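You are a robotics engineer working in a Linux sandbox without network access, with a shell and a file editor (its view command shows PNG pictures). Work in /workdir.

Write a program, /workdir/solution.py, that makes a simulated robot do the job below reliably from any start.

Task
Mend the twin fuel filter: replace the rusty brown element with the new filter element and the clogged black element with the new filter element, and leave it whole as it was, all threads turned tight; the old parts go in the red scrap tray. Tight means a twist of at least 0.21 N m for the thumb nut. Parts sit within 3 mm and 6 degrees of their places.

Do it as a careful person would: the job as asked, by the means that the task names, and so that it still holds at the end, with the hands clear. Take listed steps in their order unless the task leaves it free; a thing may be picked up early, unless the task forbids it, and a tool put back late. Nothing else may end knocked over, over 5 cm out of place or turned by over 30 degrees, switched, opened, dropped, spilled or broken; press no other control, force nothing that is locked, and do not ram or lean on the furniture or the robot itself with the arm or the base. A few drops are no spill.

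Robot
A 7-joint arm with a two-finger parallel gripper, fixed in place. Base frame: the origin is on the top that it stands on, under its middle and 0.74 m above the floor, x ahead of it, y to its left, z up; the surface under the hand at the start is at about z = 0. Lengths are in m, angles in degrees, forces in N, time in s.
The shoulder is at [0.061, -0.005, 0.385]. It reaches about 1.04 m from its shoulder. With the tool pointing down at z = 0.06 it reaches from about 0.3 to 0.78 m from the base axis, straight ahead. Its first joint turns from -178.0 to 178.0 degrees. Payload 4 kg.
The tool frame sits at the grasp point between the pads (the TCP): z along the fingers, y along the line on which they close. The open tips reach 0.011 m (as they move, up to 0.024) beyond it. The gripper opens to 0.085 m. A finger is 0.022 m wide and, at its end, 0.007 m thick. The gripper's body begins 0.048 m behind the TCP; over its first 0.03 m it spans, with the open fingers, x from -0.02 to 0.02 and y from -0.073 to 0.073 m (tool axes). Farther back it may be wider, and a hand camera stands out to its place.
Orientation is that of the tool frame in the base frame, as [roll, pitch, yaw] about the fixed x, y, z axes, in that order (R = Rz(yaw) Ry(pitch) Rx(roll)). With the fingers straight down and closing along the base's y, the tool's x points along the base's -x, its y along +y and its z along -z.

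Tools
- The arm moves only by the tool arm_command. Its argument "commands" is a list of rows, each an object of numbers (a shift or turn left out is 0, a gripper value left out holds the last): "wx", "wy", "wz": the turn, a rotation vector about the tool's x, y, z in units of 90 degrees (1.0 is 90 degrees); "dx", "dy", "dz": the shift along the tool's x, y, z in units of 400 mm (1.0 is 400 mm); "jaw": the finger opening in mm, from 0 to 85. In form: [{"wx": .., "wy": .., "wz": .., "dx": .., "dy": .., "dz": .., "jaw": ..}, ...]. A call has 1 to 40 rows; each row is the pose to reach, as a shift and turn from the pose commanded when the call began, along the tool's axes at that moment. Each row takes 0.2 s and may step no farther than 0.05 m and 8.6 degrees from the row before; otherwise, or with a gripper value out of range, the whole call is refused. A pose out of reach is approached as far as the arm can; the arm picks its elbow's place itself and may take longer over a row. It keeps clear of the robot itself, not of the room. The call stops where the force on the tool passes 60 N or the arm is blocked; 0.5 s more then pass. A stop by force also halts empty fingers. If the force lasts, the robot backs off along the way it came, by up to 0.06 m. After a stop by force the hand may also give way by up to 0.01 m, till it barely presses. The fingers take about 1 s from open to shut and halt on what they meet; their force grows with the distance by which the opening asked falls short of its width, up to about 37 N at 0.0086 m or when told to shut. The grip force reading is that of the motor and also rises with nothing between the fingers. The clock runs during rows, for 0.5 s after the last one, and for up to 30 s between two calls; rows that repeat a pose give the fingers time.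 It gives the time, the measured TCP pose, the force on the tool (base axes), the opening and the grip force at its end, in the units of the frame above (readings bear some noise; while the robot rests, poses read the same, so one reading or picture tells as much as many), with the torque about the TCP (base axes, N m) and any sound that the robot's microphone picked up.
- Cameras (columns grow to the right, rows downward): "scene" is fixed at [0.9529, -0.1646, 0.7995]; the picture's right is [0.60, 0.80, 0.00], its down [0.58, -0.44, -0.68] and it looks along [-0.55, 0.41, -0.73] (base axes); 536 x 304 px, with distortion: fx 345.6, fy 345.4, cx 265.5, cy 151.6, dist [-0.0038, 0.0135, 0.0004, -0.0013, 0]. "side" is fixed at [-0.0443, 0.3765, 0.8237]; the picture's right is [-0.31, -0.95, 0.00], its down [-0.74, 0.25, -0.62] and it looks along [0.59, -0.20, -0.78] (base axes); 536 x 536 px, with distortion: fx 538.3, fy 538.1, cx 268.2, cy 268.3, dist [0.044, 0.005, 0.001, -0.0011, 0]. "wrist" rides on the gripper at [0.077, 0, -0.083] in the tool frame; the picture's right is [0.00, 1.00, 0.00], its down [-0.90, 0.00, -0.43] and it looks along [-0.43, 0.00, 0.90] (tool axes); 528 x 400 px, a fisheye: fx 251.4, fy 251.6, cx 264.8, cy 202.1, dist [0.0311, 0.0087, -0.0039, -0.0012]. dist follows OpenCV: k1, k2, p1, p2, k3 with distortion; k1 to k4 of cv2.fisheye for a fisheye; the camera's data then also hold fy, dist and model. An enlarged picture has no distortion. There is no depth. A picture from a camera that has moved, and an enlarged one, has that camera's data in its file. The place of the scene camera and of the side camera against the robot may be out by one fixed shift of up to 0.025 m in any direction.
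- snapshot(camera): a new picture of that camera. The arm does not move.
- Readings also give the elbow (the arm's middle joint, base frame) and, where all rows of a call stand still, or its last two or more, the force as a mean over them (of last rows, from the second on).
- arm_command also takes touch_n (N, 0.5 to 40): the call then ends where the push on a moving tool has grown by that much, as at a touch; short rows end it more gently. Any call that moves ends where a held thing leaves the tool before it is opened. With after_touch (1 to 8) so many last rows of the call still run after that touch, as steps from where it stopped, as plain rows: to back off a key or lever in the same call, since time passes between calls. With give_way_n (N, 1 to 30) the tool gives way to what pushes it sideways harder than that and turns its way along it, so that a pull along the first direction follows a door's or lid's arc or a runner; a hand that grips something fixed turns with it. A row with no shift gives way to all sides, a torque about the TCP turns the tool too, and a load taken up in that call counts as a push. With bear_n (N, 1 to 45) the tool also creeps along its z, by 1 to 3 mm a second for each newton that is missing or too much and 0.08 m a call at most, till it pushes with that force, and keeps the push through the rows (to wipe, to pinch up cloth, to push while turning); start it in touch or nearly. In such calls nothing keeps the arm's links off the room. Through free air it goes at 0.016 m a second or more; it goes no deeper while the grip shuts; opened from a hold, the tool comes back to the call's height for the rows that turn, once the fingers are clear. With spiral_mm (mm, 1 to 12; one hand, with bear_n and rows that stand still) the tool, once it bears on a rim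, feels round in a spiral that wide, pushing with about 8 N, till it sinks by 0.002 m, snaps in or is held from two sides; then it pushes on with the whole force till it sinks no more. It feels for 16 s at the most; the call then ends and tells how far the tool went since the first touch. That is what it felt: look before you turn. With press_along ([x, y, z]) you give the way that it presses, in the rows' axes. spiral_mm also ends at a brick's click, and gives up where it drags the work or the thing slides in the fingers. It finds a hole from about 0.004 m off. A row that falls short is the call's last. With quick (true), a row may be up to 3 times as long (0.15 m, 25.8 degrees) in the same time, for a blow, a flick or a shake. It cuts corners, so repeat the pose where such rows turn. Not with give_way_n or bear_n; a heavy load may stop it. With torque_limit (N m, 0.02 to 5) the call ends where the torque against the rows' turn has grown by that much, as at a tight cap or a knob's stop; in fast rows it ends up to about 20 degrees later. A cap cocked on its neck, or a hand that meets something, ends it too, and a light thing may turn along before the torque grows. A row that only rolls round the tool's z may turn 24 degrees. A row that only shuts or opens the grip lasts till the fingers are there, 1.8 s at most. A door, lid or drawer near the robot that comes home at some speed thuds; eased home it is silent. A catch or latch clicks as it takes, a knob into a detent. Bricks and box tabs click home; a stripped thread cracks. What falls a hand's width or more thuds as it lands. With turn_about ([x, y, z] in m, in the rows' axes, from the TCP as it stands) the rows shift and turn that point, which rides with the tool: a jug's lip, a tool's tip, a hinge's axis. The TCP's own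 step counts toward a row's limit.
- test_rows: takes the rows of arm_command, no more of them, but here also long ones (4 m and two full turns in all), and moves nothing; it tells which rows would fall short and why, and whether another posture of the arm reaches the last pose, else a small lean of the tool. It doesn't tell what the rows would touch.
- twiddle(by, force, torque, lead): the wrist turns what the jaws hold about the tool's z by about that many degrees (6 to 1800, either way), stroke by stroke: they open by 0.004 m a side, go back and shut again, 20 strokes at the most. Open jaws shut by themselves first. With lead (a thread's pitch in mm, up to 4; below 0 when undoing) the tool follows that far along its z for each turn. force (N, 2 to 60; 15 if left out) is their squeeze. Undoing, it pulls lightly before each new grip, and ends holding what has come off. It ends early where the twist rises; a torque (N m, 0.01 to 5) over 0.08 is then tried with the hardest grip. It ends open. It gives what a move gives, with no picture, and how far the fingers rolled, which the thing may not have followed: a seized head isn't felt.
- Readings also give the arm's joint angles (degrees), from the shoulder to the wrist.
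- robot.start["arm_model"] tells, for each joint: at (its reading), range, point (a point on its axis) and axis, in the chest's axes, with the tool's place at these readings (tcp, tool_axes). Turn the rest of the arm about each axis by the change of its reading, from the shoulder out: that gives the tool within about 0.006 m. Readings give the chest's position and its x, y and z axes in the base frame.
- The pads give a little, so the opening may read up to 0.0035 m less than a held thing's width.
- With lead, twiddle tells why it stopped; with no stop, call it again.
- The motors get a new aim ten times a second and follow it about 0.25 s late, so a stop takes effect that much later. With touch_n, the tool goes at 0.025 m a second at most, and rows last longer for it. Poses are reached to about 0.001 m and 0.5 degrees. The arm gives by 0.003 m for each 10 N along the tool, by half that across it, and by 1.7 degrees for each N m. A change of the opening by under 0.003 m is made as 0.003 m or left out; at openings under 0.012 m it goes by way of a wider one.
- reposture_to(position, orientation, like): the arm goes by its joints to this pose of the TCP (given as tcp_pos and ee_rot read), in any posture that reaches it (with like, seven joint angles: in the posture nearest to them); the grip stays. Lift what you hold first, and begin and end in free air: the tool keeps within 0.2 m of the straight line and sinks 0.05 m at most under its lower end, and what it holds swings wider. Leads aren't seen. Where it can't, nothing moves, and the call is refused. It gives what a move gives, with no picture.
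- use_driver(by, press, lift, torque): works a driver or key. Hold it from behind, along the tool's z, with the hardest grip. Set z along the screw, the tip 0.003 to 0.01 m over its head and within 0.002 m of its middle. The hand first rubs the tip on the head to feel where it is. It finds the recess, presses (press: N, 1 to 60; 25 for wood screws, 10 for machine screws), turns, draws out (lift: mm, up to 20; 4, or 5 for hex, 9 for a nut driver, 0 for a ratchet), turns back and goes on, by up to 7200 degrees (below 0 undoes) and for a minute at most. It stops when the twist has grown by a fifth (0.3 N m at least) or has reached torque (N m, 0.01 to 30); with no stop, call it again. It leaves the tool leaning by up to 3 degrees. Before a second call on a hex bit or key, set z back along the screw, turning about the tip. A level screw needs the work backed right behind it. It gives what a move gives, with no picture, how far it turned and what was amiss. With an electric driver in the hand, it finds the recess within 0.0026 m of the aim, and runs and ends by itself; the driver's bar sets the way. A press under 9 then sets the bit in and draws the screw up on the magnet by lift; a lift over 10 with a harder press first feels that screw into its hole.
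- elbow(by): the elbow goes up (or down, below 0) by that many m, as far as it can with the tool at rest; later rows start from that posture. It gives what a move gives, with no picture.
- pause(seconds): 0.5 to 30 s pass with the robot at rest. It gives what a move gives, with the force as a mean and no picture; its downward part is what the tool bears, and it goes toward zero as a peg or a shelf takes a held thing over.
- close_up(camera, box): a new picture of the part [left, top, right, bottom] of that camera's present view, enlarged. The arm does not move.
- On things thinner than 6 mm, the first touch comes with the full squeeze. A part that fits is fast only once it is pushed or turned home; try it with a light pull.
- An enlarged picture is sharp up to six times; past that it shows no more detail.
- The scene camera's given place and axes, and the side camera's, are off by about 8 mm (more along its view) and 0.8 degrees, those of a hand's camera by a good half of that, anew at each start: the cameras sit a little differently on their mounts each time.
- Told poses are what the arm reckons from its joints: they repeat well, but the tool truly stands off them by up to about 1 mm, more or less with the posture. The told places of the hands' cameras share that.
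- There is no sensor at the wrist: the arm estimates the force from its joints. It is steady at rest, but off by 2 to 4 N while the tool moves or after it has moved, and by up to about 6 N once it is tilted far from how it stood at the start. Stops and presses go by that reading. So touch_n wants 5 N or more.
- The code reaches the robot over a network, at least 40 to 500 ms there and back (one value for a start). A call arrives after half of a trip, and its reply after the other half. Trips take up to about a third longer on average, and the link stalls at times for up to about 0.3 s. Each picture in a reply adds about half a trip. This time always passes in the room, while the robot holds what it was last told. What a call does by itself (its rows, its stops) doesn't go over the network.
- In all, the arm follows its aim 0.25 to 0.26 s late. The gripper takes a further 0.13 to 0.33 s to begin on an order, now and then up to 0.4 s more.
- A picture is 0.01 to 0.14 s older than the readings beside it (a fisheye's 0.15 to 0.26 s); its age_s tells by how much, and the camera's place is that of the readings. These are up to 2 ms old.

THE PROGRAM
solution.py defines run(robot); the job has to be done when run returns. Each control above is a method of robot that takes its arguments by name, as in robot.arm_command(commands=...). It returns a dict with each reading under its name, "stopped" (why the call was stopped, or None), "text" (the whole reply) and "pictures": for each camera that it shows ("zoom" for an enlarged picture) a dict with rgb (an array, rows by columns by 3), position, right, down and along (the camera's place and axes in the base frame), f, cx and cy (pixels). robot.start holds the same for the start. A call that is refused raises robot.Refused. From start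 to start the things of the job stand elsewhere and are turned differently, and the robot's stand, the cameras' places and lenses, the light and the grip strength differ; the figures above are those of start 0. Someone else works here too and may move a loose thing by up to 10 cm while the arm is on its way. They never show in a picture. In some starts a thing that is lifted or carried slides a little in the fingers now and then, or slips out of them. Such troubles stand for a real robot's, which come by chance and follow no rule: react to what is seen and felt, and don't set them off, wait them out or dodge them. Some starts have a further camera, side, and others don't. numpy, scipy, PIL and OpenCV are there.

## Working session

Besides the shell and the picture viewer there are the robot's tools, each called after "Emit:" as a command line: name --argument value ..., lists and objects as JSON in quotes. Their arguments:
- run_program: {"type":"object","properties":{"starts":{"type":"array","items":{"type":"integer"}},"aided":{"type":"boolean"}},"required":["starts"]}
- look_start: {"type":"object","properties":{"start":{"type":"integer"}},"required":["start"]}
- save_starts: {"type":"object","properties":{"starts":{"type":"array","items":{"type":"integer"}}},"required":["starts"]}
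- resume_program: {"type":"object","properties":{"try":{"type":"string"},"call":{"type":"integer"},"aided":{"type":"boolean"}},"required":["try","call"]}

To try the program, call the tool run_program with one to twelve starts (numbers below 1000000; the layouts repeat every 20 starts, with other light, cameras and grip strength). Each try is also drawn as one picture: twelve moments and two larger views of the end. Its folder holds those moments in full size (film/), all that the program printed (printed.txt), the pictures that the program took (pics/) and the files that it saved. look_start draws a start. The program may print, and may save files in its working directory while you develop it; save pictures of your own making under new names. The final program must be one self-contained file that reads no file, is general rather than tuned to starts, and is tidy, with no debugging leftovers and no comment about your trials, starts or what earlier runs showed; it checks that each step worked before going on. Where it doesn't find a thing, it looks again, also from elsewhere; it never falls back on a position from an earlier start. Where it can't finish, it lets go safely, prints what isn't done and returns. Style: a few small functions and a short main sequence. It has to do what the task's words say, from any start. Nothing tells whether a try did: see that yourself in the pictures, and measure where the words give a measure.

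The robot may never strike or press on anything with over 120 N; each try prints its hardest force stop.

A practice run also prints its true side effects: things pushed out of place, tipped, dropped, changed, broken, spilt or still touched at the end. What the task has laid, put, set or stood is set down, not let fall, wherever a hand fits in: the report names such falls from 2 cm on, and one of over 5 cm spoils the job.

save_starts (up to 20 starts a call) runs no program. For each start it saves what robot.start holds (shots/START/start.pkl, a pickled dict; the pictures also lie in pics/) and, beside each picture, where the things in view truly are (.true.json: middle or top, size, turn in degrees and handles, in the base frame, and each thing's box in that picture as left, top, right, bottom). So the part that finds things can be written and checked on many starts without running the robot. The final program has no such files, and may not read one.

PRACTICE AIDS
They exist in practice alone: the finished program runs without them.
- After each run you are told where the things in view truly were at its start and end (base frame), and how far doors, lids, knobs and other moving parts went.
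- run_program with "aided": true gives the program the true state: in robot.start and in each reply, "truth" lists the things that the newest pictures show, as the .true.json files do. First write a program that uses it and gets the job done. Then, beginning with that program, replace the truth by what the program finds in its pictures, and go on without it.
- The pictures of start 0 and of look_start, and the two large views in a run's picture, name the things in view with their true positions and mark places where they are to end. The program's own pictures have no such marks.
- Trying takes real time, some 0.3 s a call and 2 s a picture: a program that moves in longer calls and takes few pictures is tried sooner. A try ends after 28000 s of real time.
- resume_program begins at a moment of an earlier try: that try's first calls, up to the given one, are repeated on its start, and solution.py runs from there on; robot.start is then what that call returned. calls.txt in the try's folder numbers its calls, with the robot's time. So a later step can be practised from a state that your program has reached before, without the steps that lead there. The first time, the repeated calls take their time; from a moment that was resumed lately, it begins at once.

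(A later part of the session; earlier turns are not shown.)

View /workdir/my/all_scene0.png

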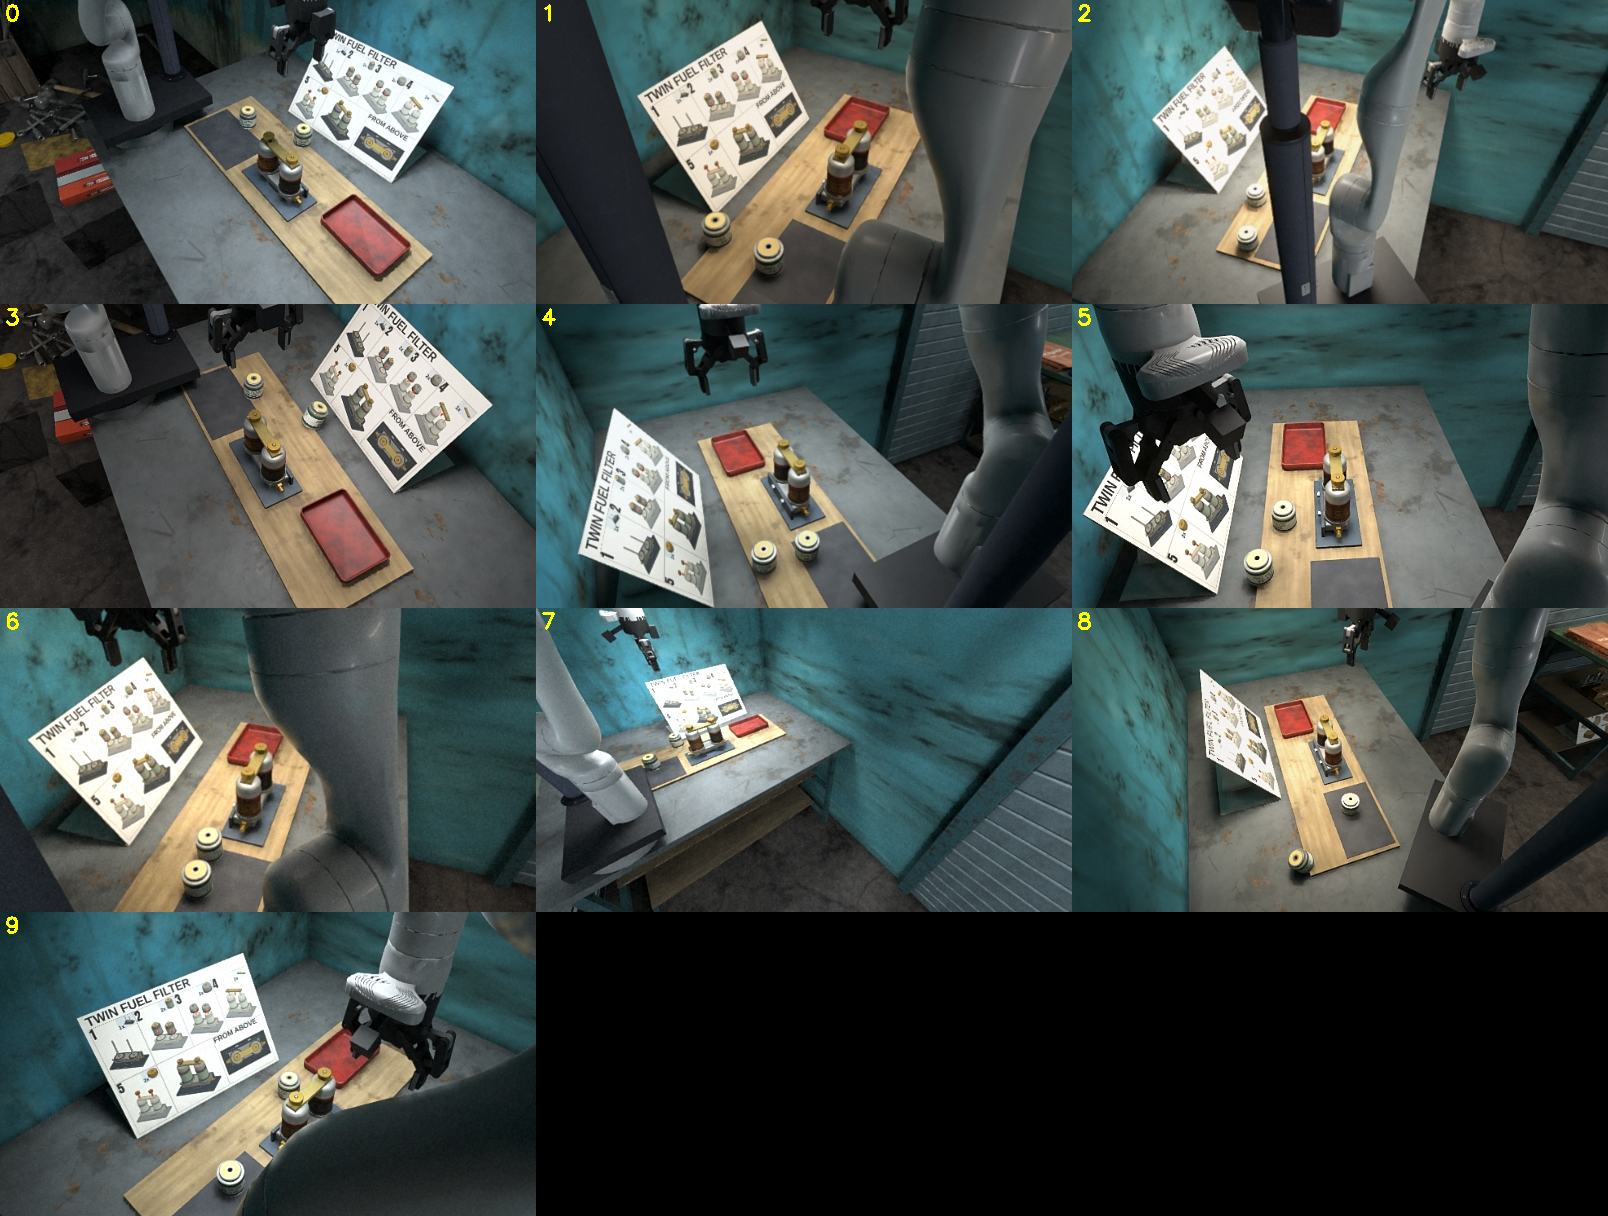

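View /workdir/my/all_wrist0.png

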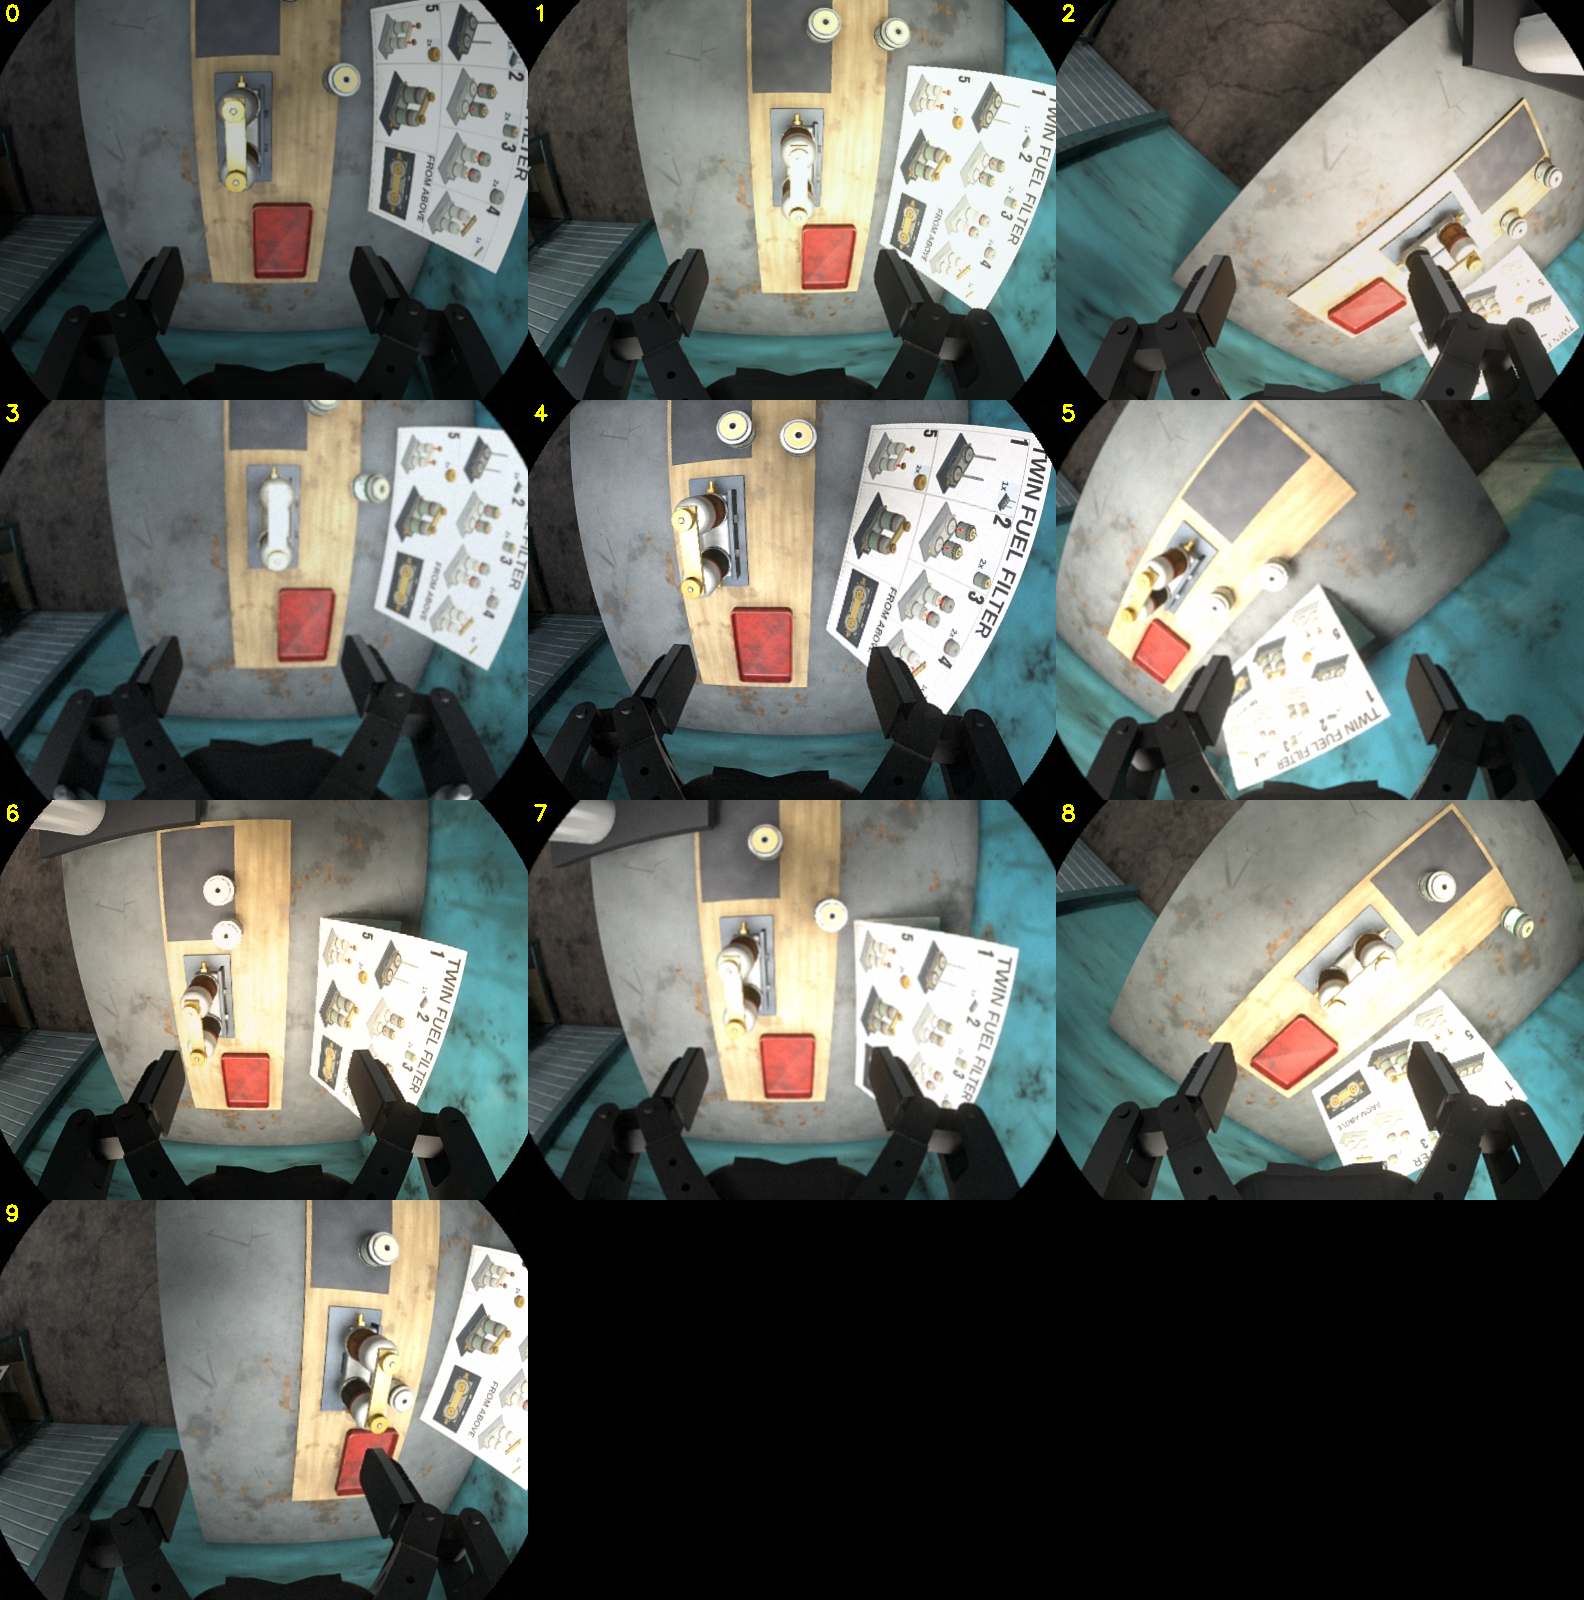

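```bash
cd /workdir && cat > solution.py <<'EOF'
import numpy as np, pickle
from scipy.spatial.transform import Rotation as Rot

def pose(r):
    return np.array(r['tcp_pos'],float), Rot.from_euler('xyz',r['ee_rot'],degrees=True).as_matrix()
def down(yaw):
    return Rot.from_euler('xyz',[180,0,180+yaw],degrees=True).as_matrix()
class Arm:
    def __init__(s,robot):
        s.robot=robot; s.last=robot.start; s.p,s.R=pose(s.last)
    def go(s,p,R=None,jaw=None,**kw):
        R=s.R if R is None else R
        p=np.array(p,float)
        d=s.R.T@(p-s.p); w=Rot.from_matrix(s.R.T@R).as_rotvec(degrees=True)
        n=int(max(1,np.ceil(np.linalg.norm(d)/0.04),np.ceil(np.linalg.norm(w)/8)))
        rows=[]
        for i in range(1,n+1):
            a=d*i/n/0.4;b=w*i/n/90
            rows.append(dict(dx=a[0],dy=a[1],dz=a[2],wx=b[0],wy=b[1],wz=b[2]))
            if jaw is not None: rows[-1]['jaw']=jaw
        s.last=s.robot.arm_command(commands=rows,**kw)
        s.p,s.R=p,R
        print('GO',p,'\n',s.last['text'],list(s.last.keys()),list(s.last['pictures']))
def run(robot):
    a=Arm(robot)
    r=robot.close_up(camera='scene',box=[280,25,460,185]); print(r['text'], {k:v for k,v in r['pictures']['zoom'].items() if k!='rgb'})
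    robot.close_up(camera='scene',box=[230,100,330,225])
    robot.close_up(camera='side',box=[200,200,330,355])
    robot.close_up(camera='side',box=[220,395,310,485])
    a.go([0.48,0.205,0.25],down(0))
    r=robot.snapshot(camera='wrist'); print(r['text'])
    r=robot.close_up(camera='wrist',box=[164,100,364,300]); print(r['text'], {k:(v if k!='rgb' else v.shape) for k,v in r['pictures']['zoom'].items()})
    a.go([0.48,0.16,0.22],down(90))
    robot.snapshot(camera='wrist')
    a.go([0.48,0.10,0.12],Rot.from_euler('x',30,degrees=True).as_matrix()@down(90))
    robot.snapshot(camera='wrist')
    robot.close_up(camera='wrist',box=[140,80,390,330])
EOF
```

```text
(no output)
```

Emit:
run_program --starts '[0]' --aided true

```text
start 0: the program ran to its end; ended at 15 s after 12 calls; force stops 0; side effects: none; picture: runs/002_start0/film.png
truly, at the start (base frame, m): clamp bar middle [0.48, 0.205, 0.155], turned 0.0 degrees; new filter element middle [0.386, 0.374, 0.042], turned -61.0 degrees; filter bowl middle [0.434, 0.205, 0.134], turned 0.0 degrees; new filter element middle [0.218, 0.285, 0.043], turned -56.0 degrees; filter bowl middle [0.526, 0.205, 0.134], turned 0.0 degrees; thumb nut middle [0.434, 0.205, 0.167], turned 0.0 degrees; thumb nut middle [0.526, 0.205, 0.167], turned 0.0 degrees; rusty brown element middle [0.434, 0.205, 0.094], turned 0.0 degrees; clogged black element middle [0.526, 0.205, 0.094], turned 0.0 degrees; scrap top [0.725, 0.28, 0.016], turned 0.0 degrees; twin filter head middle [0.48, 0.205, 0.095], turned 0.0 degrees; filter board middle [0.48, 0.245, 0.007], turned 0.0 degrees; leaflet middle [0.438, 0.554, 0.133], turned 5.0 degrees; red scrap tray middle [0.725, 0.28, 0.026], turned 0.0 degrees
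truly, at the end (base frame, m): clamp bar middle [0.48, 0.205, 0.155], turned 0.0 degrees; new filter element middle [0.386, 0.374, 0.042], turned -61.0 degrees; filter bowl middle [0.434, 0.205, 0.134], turned 0.0 degrees; new filter element middle [0.218, 0.285, 0.043], turned -56.0 degrees; filter bowl middle [0.526, 0.205, 0.134], turned 0.0 degrees; thumb nut middle [0.434, 0.205, 0.167], turned 0.0 degrees; thumb nut middle [0.526, 0.205, 0.167], turned 0.0 degrees; rusty brown element middle [0.434, 0.205, 0.094], turned 0.0 degrees; clogged black element middle [0.526, 0.205, 0.094], turned 0.0 degrees; scrap top [0.725, 0.28, 0.016], turned 0.0 degrees; twin filter head middle [0.48, 0.205, 0.095], turned 0.0 degrees; filter board middle [0.48, 0.245, 0.007], turned 0.0 degrees; red scrap tray middle [0.725, 0.28, 0.026], turned 0.0 degrees; leaflet middle [0.438, 0.554, 0.133], turned 5.0 degrees
, -23.7, 95.2, 15.5, 55.0, 140.4]
elbow: [0.2848, 0.0349, 0.7388]
joints allow a turn about the tool's z of: [360.0, -80.0]
chest position: [-0.0001, -0.0001, 0.3848]
chest axes: [[1.0, 0.0, 0.0], [0.0, 1.0, 0.0], [0.0, 0.0, 1.0]] ['stopped', 'text', 'clock', 'tcp_pos', 'ee_rot', 'wrist_force', 'torque', 'width', 'finger_force', 'joint angles', 'elbow', "joints allow a turn about the tool's z of", 'chest position', 'chest axes', 'truth', 'pictures'] []
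taken
2.38 times; it has an f, cx and cy of its own {'position': array([0.4031, 0.2049, 0.3331]), 'right': array([1.4e-03, 1.0e+00, 2.0e-04]), 'down': array([ 0.9026, -0.0014,  0.4305]), 'along': array([ 4.305e-01, -4.000e-04, -9.026e-01]), 'f': 598.4, 'cx': 266.0, 'cy': 270.0, 'age_s': 0.212, 'rgb': (528, 528, 3)}
GO [0.48 0.16 0.22] 
 clock: 10.6
tcp_pos: [0.4788, 0.1631, 0.222]
ee_rot: [-179.9, 0.1, -97.5]
wrist_force: [1.7, -1.0, 1.5]
torque: [0.35, 0.25, 0.09]
width: 0.0852
finger_force: 0.0
joint angles: [-13.5, 91.3, -117.7, 100.1, 86.3, 117.4, 175.4]
elbow: [0.4658, -0.1129, 0.381]
out of reach, approached as far as the arm can: row 12 (row 12: joint 6, 7 at its end (1 is at the shoulder); short by 0.005 m and 7.0 degrees)
joints allow a turn about the tool's z of: [360.0, 0.0]
chest position: [-0.0001, -0.0001, 0.3848]
chest axes: [[1.0, 0.0, 0.0], [0.0, 1.0, 0.0], [0.0, 0.0, 1.0]] ['stopped', 'text', 'clock', 'tcp_pos', 'ee_rot', 'wrist_force', 'torque', 'width', 'finger_force', 'joint angles', 'elbow', 'out of reach, approached as far as the arm can', "joints allow a turn about the tool's z of", 'chest position', 'chest axes', 'truth', 'pictures'] []
GO [0.48 0.1  0.12] 
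 clock: 12.7
tcp_pos: [0.4765, 0.1583, 0.2144]
ee_rot: [-179.9, 2.3, -97.9]
wrist_force: [1.3, -0.2, 1.5]
torque: [0.01, 0.39, -0.09]
width: 0.0852
finger_force: 0.1
joint angles: [-15.0, 93.9, -119.8, 102.6, 87.7, 117.6, 175.0]
elbow: [0.462, -0.1231, 0.3619]
out of reach, approached as far as the arm can: row 1 (row 1: joint 6, 7 at its end (1 is at the shoulder); short by 0.019 m and 5.0 degrees)
joints allow a turn about the tool's z of: [360.0, 0.0]
chest position: [-0.0001, -0.0001, 0.3848]
chest axes: [[1.0, 0.0, 0.0], [0.0, 1.0, 0.0], [0.0, 0.0, 1.0]] ['stopped', 'text', 'clock', 'tcp_pos', 'ee_rot', 'wrist_force', 'torque', 'width', 'finger_force', 'joint angles', 'elbow', 'out of reach, approached as far as the arm can', "joints allow a turn about the tool's z of", 'chest position', 'chest axes', 'truth', 'pictures'] []
```

```bash
cd /workdir; ls -R runs/002_start0; cat runs/002_start0/calls.txt | cut -c1-300; head -30 runs/002_start0/printed.txt
```

```text
runs/002_start0:
calls.txt
film
film.png
pics
printed.txt
solution.py

runs/002_start0/film:
00_0s.png
01_0s.png
02_5s.png
03_5s.png
04_5s.png
05_5s.png
06_11s.png
07_11s.png
08_11s.png
09_11s.png
10_15s.png
11_15s.png

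runs/002_start0/pics:
000_scene.json
000_scene.png
000_side.json
000_side.png
000_wrist.json
000_wrist.png
001_zoom.json
001_zoom.png
002_zoom.json
002_zoom.png
003_zoom.json
003_zoom.png
004_zoom.json
004_zoom.png
007_wrist.json
007_wrist.png
008_zoom.json
008_zoom.png
011_wrist.json
011_wrist.png
013_wrist.json
013_wrist.png
014_zoom.json
014_zoom.png
1 0.3 s close_up
2 1.1 s close_up
3 1.9 s close_up
4 2.7 s close_up
5 5.0 s arm_command
6 5.5 s snapshot
7 6.3 s close_up
8 10.6 s arm_command
9 11.1 s snapshot
10 12.7 s arm_command
11 13.2 s snapshot
12 14.0 s close_up
1.91 times; it has an f, cx and cy of its own {'position': array([ 0.9529, -0.1646,  0.7995]), 'right': array([0.599 , 0.8008, 0.    ]), 'down': array([ 0.5849, -0.4375, -0.683 ]), 'along': array([-0.5469,  0.4091, -0.7305]), 'f': 660.5, 'cx': 67.7, 'cy': 242.4, 'age_s': 0.028}
GO [0.48  0.205 0.25 ] 
 clock: 5.0
tcp_pos: [0.4799, 0.2043, 0.2501]
ee_rot: [180.0, 0.0, 179.9]
wrist_force: [0.2, -0.9, 1.6]
torque: [0.05, 0.06, 0.07]
width: 0.0852
finger_force: 0.0
joint angles: [10.3, 33.1, -23.7, 95.2, 15.5, 55.0, 140.4]
elbow: [0.2848, 0.0349, 0.7388]
joints allow a turn about the tool's z of: [360.0, -80.0]
chest position: [-0.0001, -0.0001, 0.3848]
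chest axes: [[1.0, 0.0, 0.0], [0.0, 1.0, 0.0], [0.0, 0.0, 1.0]] ['stopped', 'text', 'clock', 'tcp_pos', 'ee_rot', 'wrist_force', 'torque', 'width', 'finger_force', 'joint angles', 'elbow', "joints allow a turn about the tool's z of", 'chest position', 'chest axes', 'truth', 'pictures'] []
taken
2.38 times; it has an f, cx and cy of its own {'position': array([0.4031, 0.2049, 0.3331]), 'right': array([1.4e-03, 1.0e+00, 2.0e-04]), 'down': array([ 0.9026, -0.0014,  0.4305]), 'along': array([ 4.305e-01, -4.000e-04, -9.026e-01]), 'f': 598.4, 'cx': 266.0, 'cy': 270.0, 'age_s': 0.212, 'rgb': (528, 528, 3)}
GO [0.48 0.16 0.22] 
 clock: 10.6
tcp_pos: [0.4788, 0.1631, 0.222]
ee_rot: [-179.9, 0.1, -97.5]
wrist_force: [1.7, -1.0, 1.5]
torque: [0.35, 0.25, 0.09]
width: 0.0852
finger_force: 0.0
joint angles: [-13.5, 91.3, -117.7, 100.1, 86.3, 117.4, 175.4]
elbow: [0.4658, -0.1129, 0.381]
out of reach, approached as far as the arm can: row 12 (row 12: joint 6, 7 at its end (1 is at the shoulder); short by 0.005 m and 7.0 degrees)
joints allow a turn about the tool's z of: [360.0, 0.0]
chest position: [-0.0001, -0.0001, 0.3848]
chest axes: [[1.0, 0.0, 0.0], [0.0, 1.0, 0.0], [0.0, 0.0, 1.0]] ['stopped', 'text', 'clock', 'tcp_pos', 'ee_rot', 'wrist_force', 'torque', 'width', 'finger_force', 'joint angles', 'elbow', 'out of reach, approached as far as the arm can', "joints allow a turn about the tool's z of", 'chest position', 'chest axes', 'truth', 'pictures'] []
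```

```bash
cd /workdir && cat > mont.py <<'EOF'
import sys,cv2,numpy as np
def mont(files,out,cols=3,H=500):
    ims=[]
    for f in files:
        im=cv2.imread(f) if isinstance(f,str) else f
        s=H/im.shape[0]; im=cv2.resize(im,(int(im.shape[1]*s),H),interpolation=cv2.INTER_CUBIC if s>1 else cv2.INTER_AREA)
        if isinstance(f,str): cv2.putText(im,'/'.join(f.split('/')[-3::2])[:-4],(3,14),0,0.45,(0,255,255),1)
        ims.append(im)
    rows=[np.hstack(ims[i:i+cols]) for i in range(0,len(ims),cols)]
    W=max(r.shape[1] for r in rows)
    cv2.imwrite(out,np.vstack([np.pad(r,((0,0),(0,W-r.shape[1]),(0,0))) for r in rows]))
if __name__=='__main__':
    mont(sys.argv[4:],sys.argv[1],int(sys.argv[2]),int(sys.argv[3]))
EOF
python3 mont.py my/a.png 3 520 runs/002_start0/pics/00{1,2,3,4,8}_zoom.png runs/002_start0/pics/014_zoom.png
```

```text
(no output)
```

View /workdir/my/a.png

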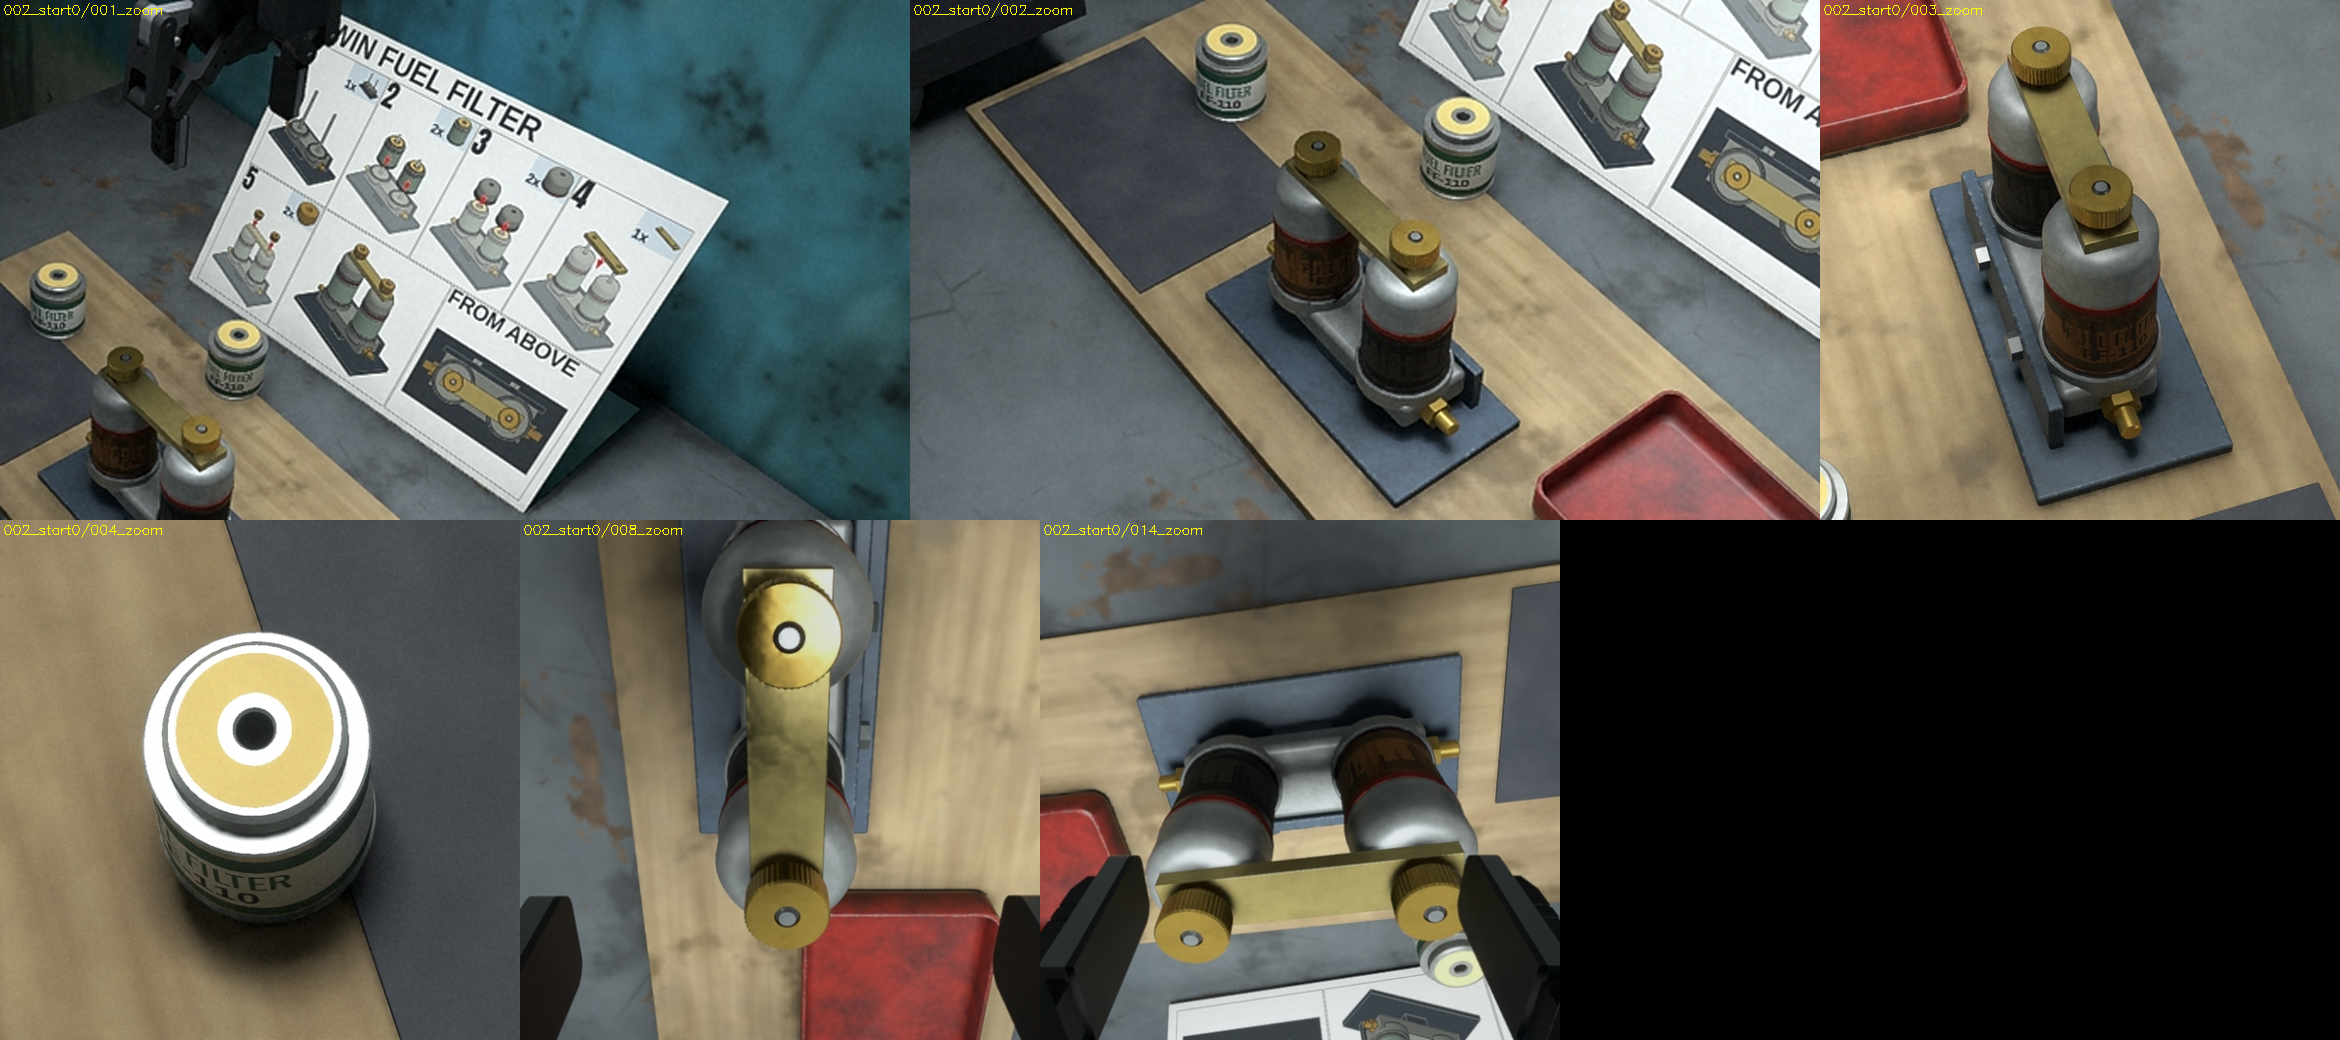

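```bash
cd /workdir && cat > devlib.py <<'EOF'
import numpy as np, pickle, os
from scipy.spatial.transform import Rotation as Rot
np.set_printoptions(precision=4,suppress=True,linewidth=200)
def down(h):
    "tool down, tool x heading h degrees"
    return Rot.from_euler('xyz',[180,0,h],degrees=True).as_matrix()
SKIP=('chest','elbow','joints allow')
class Arm:
    def __init__(s,robot):
        s.robot=robot; s.take(robot.start,'start')
    def take(s,r,tag):
        s.last=r
        s.p=np.array(r['tcp_pos'],float); s.R=Rot.from_euler('xyz',r['ee_rot'],degrees=True).as_matrix()
        print(tag,'|',' ; '.join(l for l in r['text'].split('\n') if not l.startswith(SKIP)),'| stopped',r['stopped'])
        return r
    def go(s,p=None,R=None,jaw=None,step=0.04,hold=0,**kw):
        R=s.R if R is None else R
        p=s.p if p is None else np.array(p,float)
        d=s.R.T@(p-s.p); w=Rot.from_matrix(s.R.T@R).as_rotvec(degrees=True)
        n=int(max(1,np.ceil(np.linalg.norm(d)/step),np.ceil(np.linalg.norm(w)/8)))
        n=min(n,40-hold)
        rows=[]
        for i in list(range(1,n+1))+[n]*hold:
            a=d*i/n/0.4;b=w*i/n/90
            rows.append(dict(dx=a[0],dy=a[1],dz=a[2],wx=b[0],wy=b[1],wz=b[2]))
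            if jaw is not None: rows[-1]['jaw']=jaw
        return s.take(s.robot.arm_command(commands=rows,**kw),f'GO {p} {kw}')
    def jaw(s,j):
        return s.take(s.robot.arm_command(commands=[{'jaw':j}]),f'JAW {j}')
    def call(s,name,**kw):
        return s.take(getattr(s.robot,name)(**kw),f'{name} {kw if name!="arm_command" else {k:v for k,v in kw.items() if k!="commands"}}')
    def post(s,p,h):
        az=np.degrees(np.arctan2(p[1],p[0]-0.06))
        return s.call('reposture_to',position=list(map(float,p)),orientation=[180,0,float(h)],like=[az,25,0,85,0,70,(h-az+180)%360-180])
    def truth(s,cam='wrist',show=None):
        r=s.robot.snapshot(camera=cam)
        t=r.get('truth',[])
        if isinstance(t,dict): t=t['things']
        for x in t:
            if show and any(k in x['name'] for k in show): print('    T',x['name'],x.get('centre'),x['yaw'],x.get('tilt'),x.get('foot_top_z'),{k:v for k,v in x.items() if k not in('name','centre','yaw','tilt','foot_top_z','size','box')})
        return t
EOF
cat > solution.py <<'EOF'
import sys,os; sys.path.insert(0,'/workdir'); print(os.getcwd(),os.listdir('.'))
from devlib import *
def run(robot):
    a=Arm(robot)
    print(robot.start['truth'])
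    A=np.array([0.434,0.205,0]);Z=np.array([0,0,1.])
    a.post(A+0.3*Z,25)
    a.go(A+0.22*Z,down(25),jaw=45)
    for i in range(3): a.go(A+0.22*Z,down(25))
    a.go(A+0.185*Z,down(25))
    a.go(A+0.185*Z,down(25))
    robot.close_up(camera='scene',box=[240,100,300,160])
    a.jaw(20)
    robot.close_up(camera='scene',box=[240,100,300,160])
    a.truth(show=['nut'])
    for i in range(4):
        r=a.call('twiddle',by=-360,lead=-1.5,torque=1.0)
        print(r.keys())
        a.truth(show=['nut'])
        if r['width']<0.032: break
    robot.close_up(camera='scene',box=[240,100,300,160])
EOF
```

```text
(no output)
```

Emit:
run_program --starts '[0]' --aided true

```text
start 0: the program ran to its end; ended at 169 s after 20 calls; force stops 0; side effects: none; picture: runs/003_start0/film.png
truly, at the start (base frame, m): clamp bar middle [0.48, 0.205, 0.155], turned 0.0 degrees; new filter element middle [0.386, 0.374, 0.042], turned -61.0 degrees; filter bowl middle [0.434, 0.205, 0.134], turned 0.0 degrees; new filter element middle [0.218, 0.285, 0.043], turned -56.0 degrees; filter bowl middle [0.526, 0.205, 0.134], turned 0.0 degrees; thumb nut middle [0.434, 0.205, 0.167], turned 0.0 degrees; thumb nut middle [0.526, 0.205, 0.167], turned 0.0 degrees; rusty brown element middle [0.434, 0.205, 0.094], turned 0.0 degrees; clogged black element middle [0.526, 0.205, 0.094], turned 0.0 degrees; scrap top [0.725, 0.28, 0.016], turned 0.0 degrees; twin filter head middle [0.48, 0.205, 0.095], turned 0.0 degrees; filter board middle [0.48, 0.245, 0.007], turned 0.0 degrees; leaflet middle [0.438, 0.554, 0.133], turned 5.0 degrees; red scrap tray middle [0.725, 0.28, 0.026], turned 0.0 degrees
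truly, at the end (base frame, m): clamp bar middle [0.48, 0.205, 0.155], turned 0.0 degrees; new filter element middle [0.386, 0.374, 0.042], turned -61.0 degrees; filter bowl middle [0.434, 0.205, 0.134], turned 0.0 degrees; new filter element middle [0.218, 0.285, 0.043], turned -56.0 degrees; filter bowl middle [0.526, 0.205, 0.134], turned 0.0 degrees; thumb nut middle [0.434, 0.205, 0.172], turned -20.0 degrees; thumb nut middle [0.526, 0.205, 0.167], turned 0.0 degrees; rusty brown element middle [0.434, 0.205, 0.094], turned 0.0 degrees; clogged black element middle [0.526, 0.205, 0.094], turned 0.0 degrees; scrap top [0.725, 0.28, 0.016], turned 0.0 degrees; twin filter head middle [0.48, 0.205, 0.095], turned 0.0 degrees; filter board middle [0.48, 0.245, 0.007], turned 0.0 degrees; red scrap tray middle [0.725, 0.28, 0.026], turned 0.0 degrees; leaflet middle [0.438, 0.554, 0.133], turned 5.0 degrees
t_force', 'mean force', 'torque', 'width', 'finger_force', 'joint angles', 'elbow', 'chest position', 'chest axes', 'fingers rolled', 'strokes', 'truth', 'pictures'])
    T thumb nut [0.434, 0.205, 0.169] -21.0 0 [0.16, 0.177] {}
    T thumb nut [0.526, 0.205, 0.167] 0.0 0 [0.159, 0.176] {}
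twiddle {'by': -360, 'lead': -1.5, 'torque': 1.0} | clock: 89.6 ; tcp_pos: [0.434, 0.2054, 0.188] ; ee_rot: [-179.2, -0.8, -154.6] ; wrist_force: [0.3, -0.1, 0.5] ; mean force: [0.2, 0.05, 0.55] ; torque: [-0.07, 0.13, -0.02] ; width: 0.042 ; finger_force: 0.1 ; joint angles: [-4.9, 46.4, -54.7, 105.7, 47.1, 55.0, 133.8] ; fingers rolled: -360.0 ; strokes: 3 | stopped None
dict_keys(['stopped', 'text', 'clock', 'tcp_pos', 'ee_rot', 'wrist_force', 'mean force', 'torque', 'width', 'finger_force', 'joint angles', 'elbow', 'chest position', 'chest axes', 'fingers rolled', 'strokes', 'truth', 'pictures'])
    T thumb nut [0.434, 0.205, 0.17] -20.0 0 [0.161, 0.178] {}
    T thumb nut [0.526, 0.205, 0.167] 0.0 0 [0.159, 0.176] {}
twiddle {'by': -360, 'lead': -1.5, 'torque': 1.0} | clock: 128.3 ; tcp_pos: [0.4334, 0.2055, 0.1894] ; ee_rot: [-178.9, -0.4, -154.8] ; wrist_force: [0.4, -1.2, 0.7] ; mean force: [0.56, -1.25, 0.6] ; torque: [0.19, 0.13, -0.03] ; width: 0.042 ; finger_force: 0.2 ; joint angles: [-4.4, 45.5, -53.8, 106.1, 46.6, 54.3, 133.6] ; fingers rolled: -360.0 ; strokes: 3 | stopped None
dict_keys(['stopped', 'text', 'clock', 'tcp_pos', 'ee_rot', 'wrist_force', 'mean force', 'torque', 'width', 'finger_force', 'joint angles', 'elbow', 'chest position', 'chest axes', 'fingers rolled', 'strokes', 'truth', 'pictures'])
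    T thumb nut [0.434, 0.205, 0.171] -20.0 0 [0.163, 0.18] {}
    T thumb nut [0.526, 0.205, 0.167] 0.0 0 [0.159, 0.176] {}
twiddle {'by': -360, 'lead': -1.5, 'torque': 1.0} | clock: 167.0 ; tcp_pos: [0.4337, 0.2057, 0.1898] ; ee_rot: [-178.7, -0.1, -154.9] ; wrist_force: [-1.7, 0.5, 1.4] ; mean force: [-1.59, 0.53, 1.32] ; torque: [-0.07, -0.18, 0.16] ; width: 0.042 ; finger_force: 0.0 ; joint angles: [-4.1, 45.1, -53.3, 106.3, 46.5, 53.8, 133.6] ; fingers rolled: -360.0 ; strokes: 3 | stopped None
dict_keys(['stopped', 'text', 'clock', 'tcp_pos', 'ee_rot', 'wrist_force', 'mean force', 'torque', 'width', 'finger_force', 'joint angles', 'elbow', 'chest position', 'chest axes', 'fingers rolled', 'strokes', 'truth', 'pictures'])
    T thumb nut [0.434, 0.205, 0.172] -20.0 0 [0.164, 0.181] {}
    T thumb nut [0.526, 0.205, 0.167] 0.0 0 [0.159, 0.176] {}
```

```bash
cd /workdir; head -16 runs/003_start0/printed.txt | cut -c1-420; python3 mont.py my/a.png 3 400 runs/003_start0/pics/*zoom.png
```

```text
/workdir/runs/003_start0 ['.link', 'solution.py', 'printed.txt', 'pics']
start | clock: 0.0 ; tcp_pos: [0.486, 0.2432, 0.3975] ; ee_rot: [180.0, 0.0, 180.0] ; wrist_force: [0.0, 0.0, 0.1] ; torque: [0.0, 0.01, 0.0] ; width: 0.0852 ; finger_force: 0.0 ; joint angles: [14.5, 27.8, -25.0, 74.3, 11.5, 80.4, 141.0] | stopped None
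[{'name': 'clamp bar', 'centre': [0.48, 0.205, 0.155], 'size': [0.124, 0.026, 0.008], 'yaw': 0.0, 'tilt': 0, 'foot_top_z': [0.151, 0.159]}, {'name': 'new filter element', 'centre': [0.386, 0.374, 0.042], 'size': [0.056, 0.056, 0.06], 'yaw': -61.0, 'tilt': 0, 'foot_top_z': [0.012, 0.072]}, {'name': 'filter bowl', 'centre': [0.434, 0.205, 0.134], 'size': [0.056, 0.056, 0.035], 'yaw': 0.0, 'tilt': 0, 'foot_top_z': [0.11
reposture_to {'position': [0.434, 0.205, 0.3], 'orientation': [180, 0, 25.0], 'like': [np.float64(28.728396171303977), 25, 0, 85, 0, 70, np.float64(-3.7283961713039844)]} | clock: 8.5 ; tcp_pos: [0.434, 0.205, 0.3004] ; ee_rot: [-180.0, 0.0, 25.0] ; wrist_force: [-0.3, 0.3, 0.0] ; torque: [-0.12, 0.17, -0.01] ; width: 0.0852 ; finger_force: 0.2 ; joint angles: [20.5, 22.8, -11.1, 99.1, 5.0, 58.5, -8.4] | stopped None
GO [0.434 0.205 0.22 ] {} | clock: 10.1 ; tcp_pos: [0.434, 0.2052, 0.2196] ; ee_rot: [-180.0, 0.0, 25.0] ; wrist_force: [1.2, 0.0, 2.4] ; torque: [0.16, 0.27, 0.08] ; width: 0.0452 ; finger_force: 0.0 ; joint angles: [21.6, 29.8, -9.9, 105.7, 7.0, 45.1, -10.1] | stopped None
GO [0.434 0.205 0.22 ] {} | clock: 11.4 ; tcp_pos: [0.4341, 0.2052, 0.2203] ; ee_rot: [-180.0, -0.1, 25.0] ; wrist_force: [0.7, -0.3, 2.1] ; torque: [0.18, 0.22, 0.0] ; width: 0.0452 ; finger_force: 0.1 ; joint angles: [21.6, 29.7, -9.9, 105.8, 7.0, 45.1, -10.1] | stopped None
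GO [0.434 0.205 0.22 ] {} | clock: 12.8 ; tcp_pos: [0.4341, 0.2052, 0.2202] ; ee_rot: [-180.0, -0.1, 25.0] ; wrist_force: [0.7, -0.4, 2.1] ; torque: [0.2, 0.21, 0.01] ; width: 0.0452 ; finger_force: 0.1 ; joint angles: [21.6, 29.7, -9.9, 105.8, 7.0, 45.1, -10.1] | stopped None
GO [0.434 0.205 0.22 ] {} | clock: 14.0 ; tcp_pos: [0.4335, 0.2043, 0.219] ; ee_rot: [-180.0, -0.1, 25.0] ; wrist_force: [1.0, -0.1, 2.1] ; torque: [0.21, 0.32, 0.08] ; width: 0.0452 ; finger_force: 0.0 ; joint angles: [21.5, 29.7, -9.9, 106.0, 7.0, 44.8, -10.1] | stopped None
GO [0.434 0.205 0.185] {} | clock: 15.3 ; tcp_pos: [0.434, 0.205, 0.1854] ; ee_rot: [179.9, 0.3, 25.0] ; wrist_force: [-0.2, -2.0, 1.5] ; torque: [0.11, 0.01, -0.03] ; width: 0.0452 ; finger_force: 0.1 ; joint angles: [22.3, 33.5, -9.1, 107.4, 7.9, 40.0, -10.9] | stopped None
GO [0.434 0.205 0.185] {} | clock: 16.6 ; tcp_pos: [0.4341, 0.2052, 0.1857] ; ee_rot: [179.9, 0.2, 25.0] ; wrist_force: [0.0, -1.9, 1.7] ; torque: [0.13, 0.02, -0.03] ; width: 0.0452 ; finger_force: 0.0 ; joint angles: [22.3, 33.5, -9.1, 107.5, 7.9, 39.9, -10.9] | stopped None
JAW 20 | clock: 19.8 ; tcp_pos: [0.4343, 0.2057, 0.1854] ; ee_rot: [-179.9, -0.1, 25.0] ; wrist_force: [-0.2, -2.2, 2.5] ; mean force: [-0.08, -1.97, 1.82] ; torque: [0.12, 0.18, -0.12] ; width: 0.0288 ; finger_force: 36.4 ; joint angles: [22.2, 33.3, -9.2, 107.8, 7.8, 39.4, -10.8] | stopped None
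    T thumb nut [0.434, 0.205, 0.167] 0.0 0 [0.159, 0.176] {}
    T thumb nut [0.526, 0.205, 0.167] 0.0 0 [0.159, 0.176] {}
twiddle {'by': -360, 'lead': -1.5, 'torque': 1.0} | clock: 50.5 ; tcp_pos: [0.434, 0.2053, 0.1866] ; ee_rot: [180.0, -0.5, -155.0] ; wrist_force: [-0.4, -0.6, 0.6] ; mean force: [-0.37, -0.59, 0.52] ; torque: [0.11, 0.05, 0.0] ; width: 0.0432 ; finger_force: 0.1 ; joint angles: [-6.2, 47.0, -55.9, 106.1, 47.8, 54.6, 133.1] ; fingers rolled: -360.0 ; strokes: 3 | stopped None
dict_keys(['stopped', 'text', 'clock', 'tcp_pos', 'ee_rot', 'wrist_force', 'mean force', 'torque', 'width', 'finger_force', 'joint angles', 'elbow', 'chest position', 'chest axes', 'fingers rolled', 'strokes', 'truth', 'pictures'])
    T thumb nut [0.434, 0.205, 0.169] -21.0 0 [0.16, 0.177] {}
```

View /workdir/my/a.png

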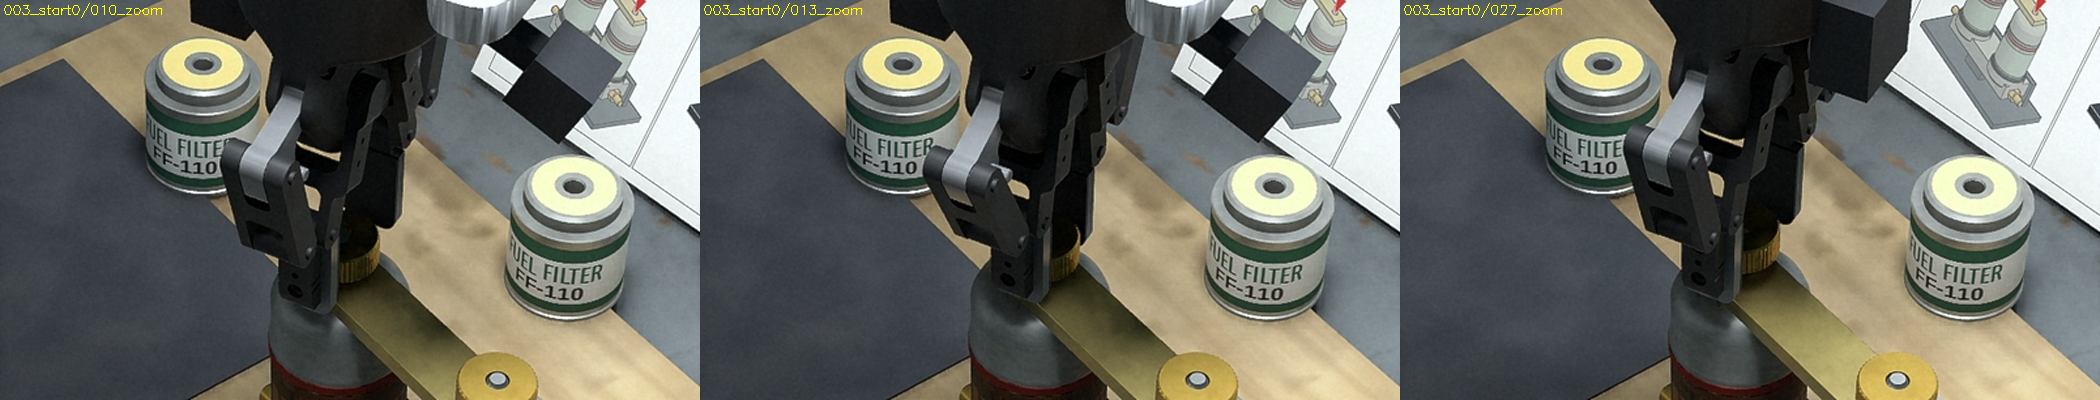

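```bash
cd /workdir && cat > solution.py <<'EOF'
import sys,os,time; sys.path.insert(0,'/workdir')
from devlib import *
def roll(a,deg,dz=0,jaw=None,**kw):
    n=int(np.ceil(abs(deg)/23.5))
    rows=[dict(wz=deg*i/n/90,dz=dz*i/n/0.4) for i in range(1,n+1)]
    return a.call('arm_command',commands=rows,**kw)
def run(robot):
    a=Arm(robot)
    A=np.array([0.434,0.205,0]);Z=np.array([0,0,1.])
    a.post(A+0.3*Z,25)
    a.go(A+0.22*Z,down(25-120),jaw=40)
    a.go(A+0.185*Z,down(25-120))
    for i in range(16):
        print('real',os.popen('date +%s').read())
        a.jaw(15)
        roll(a,-240,-0.00125*240/360)
        if i>5: 
            a.call('arm_command',commands=[dict(dz=-0.003/0.4)]*3)
        if i in(0,1) or i>5: a.truth('scene',show=['nut'])
        if i>5:
            if a.last['wrist_force'][2]>-3: break
            a.call('arm_command',commands=[dict(dz=0.003/0.4)])
        a.jaw(38)
        roll(a,240)
    a.go(a.p+0.03*Z,touch_n=8)
    a.truth(show=['nut'])
    robot.close_up(camera='scene',box=[240,90,300,150])
    robot.close_up(camera='wrist',box=[190,170,340,320])
EOF
```

```text
(no output)
```

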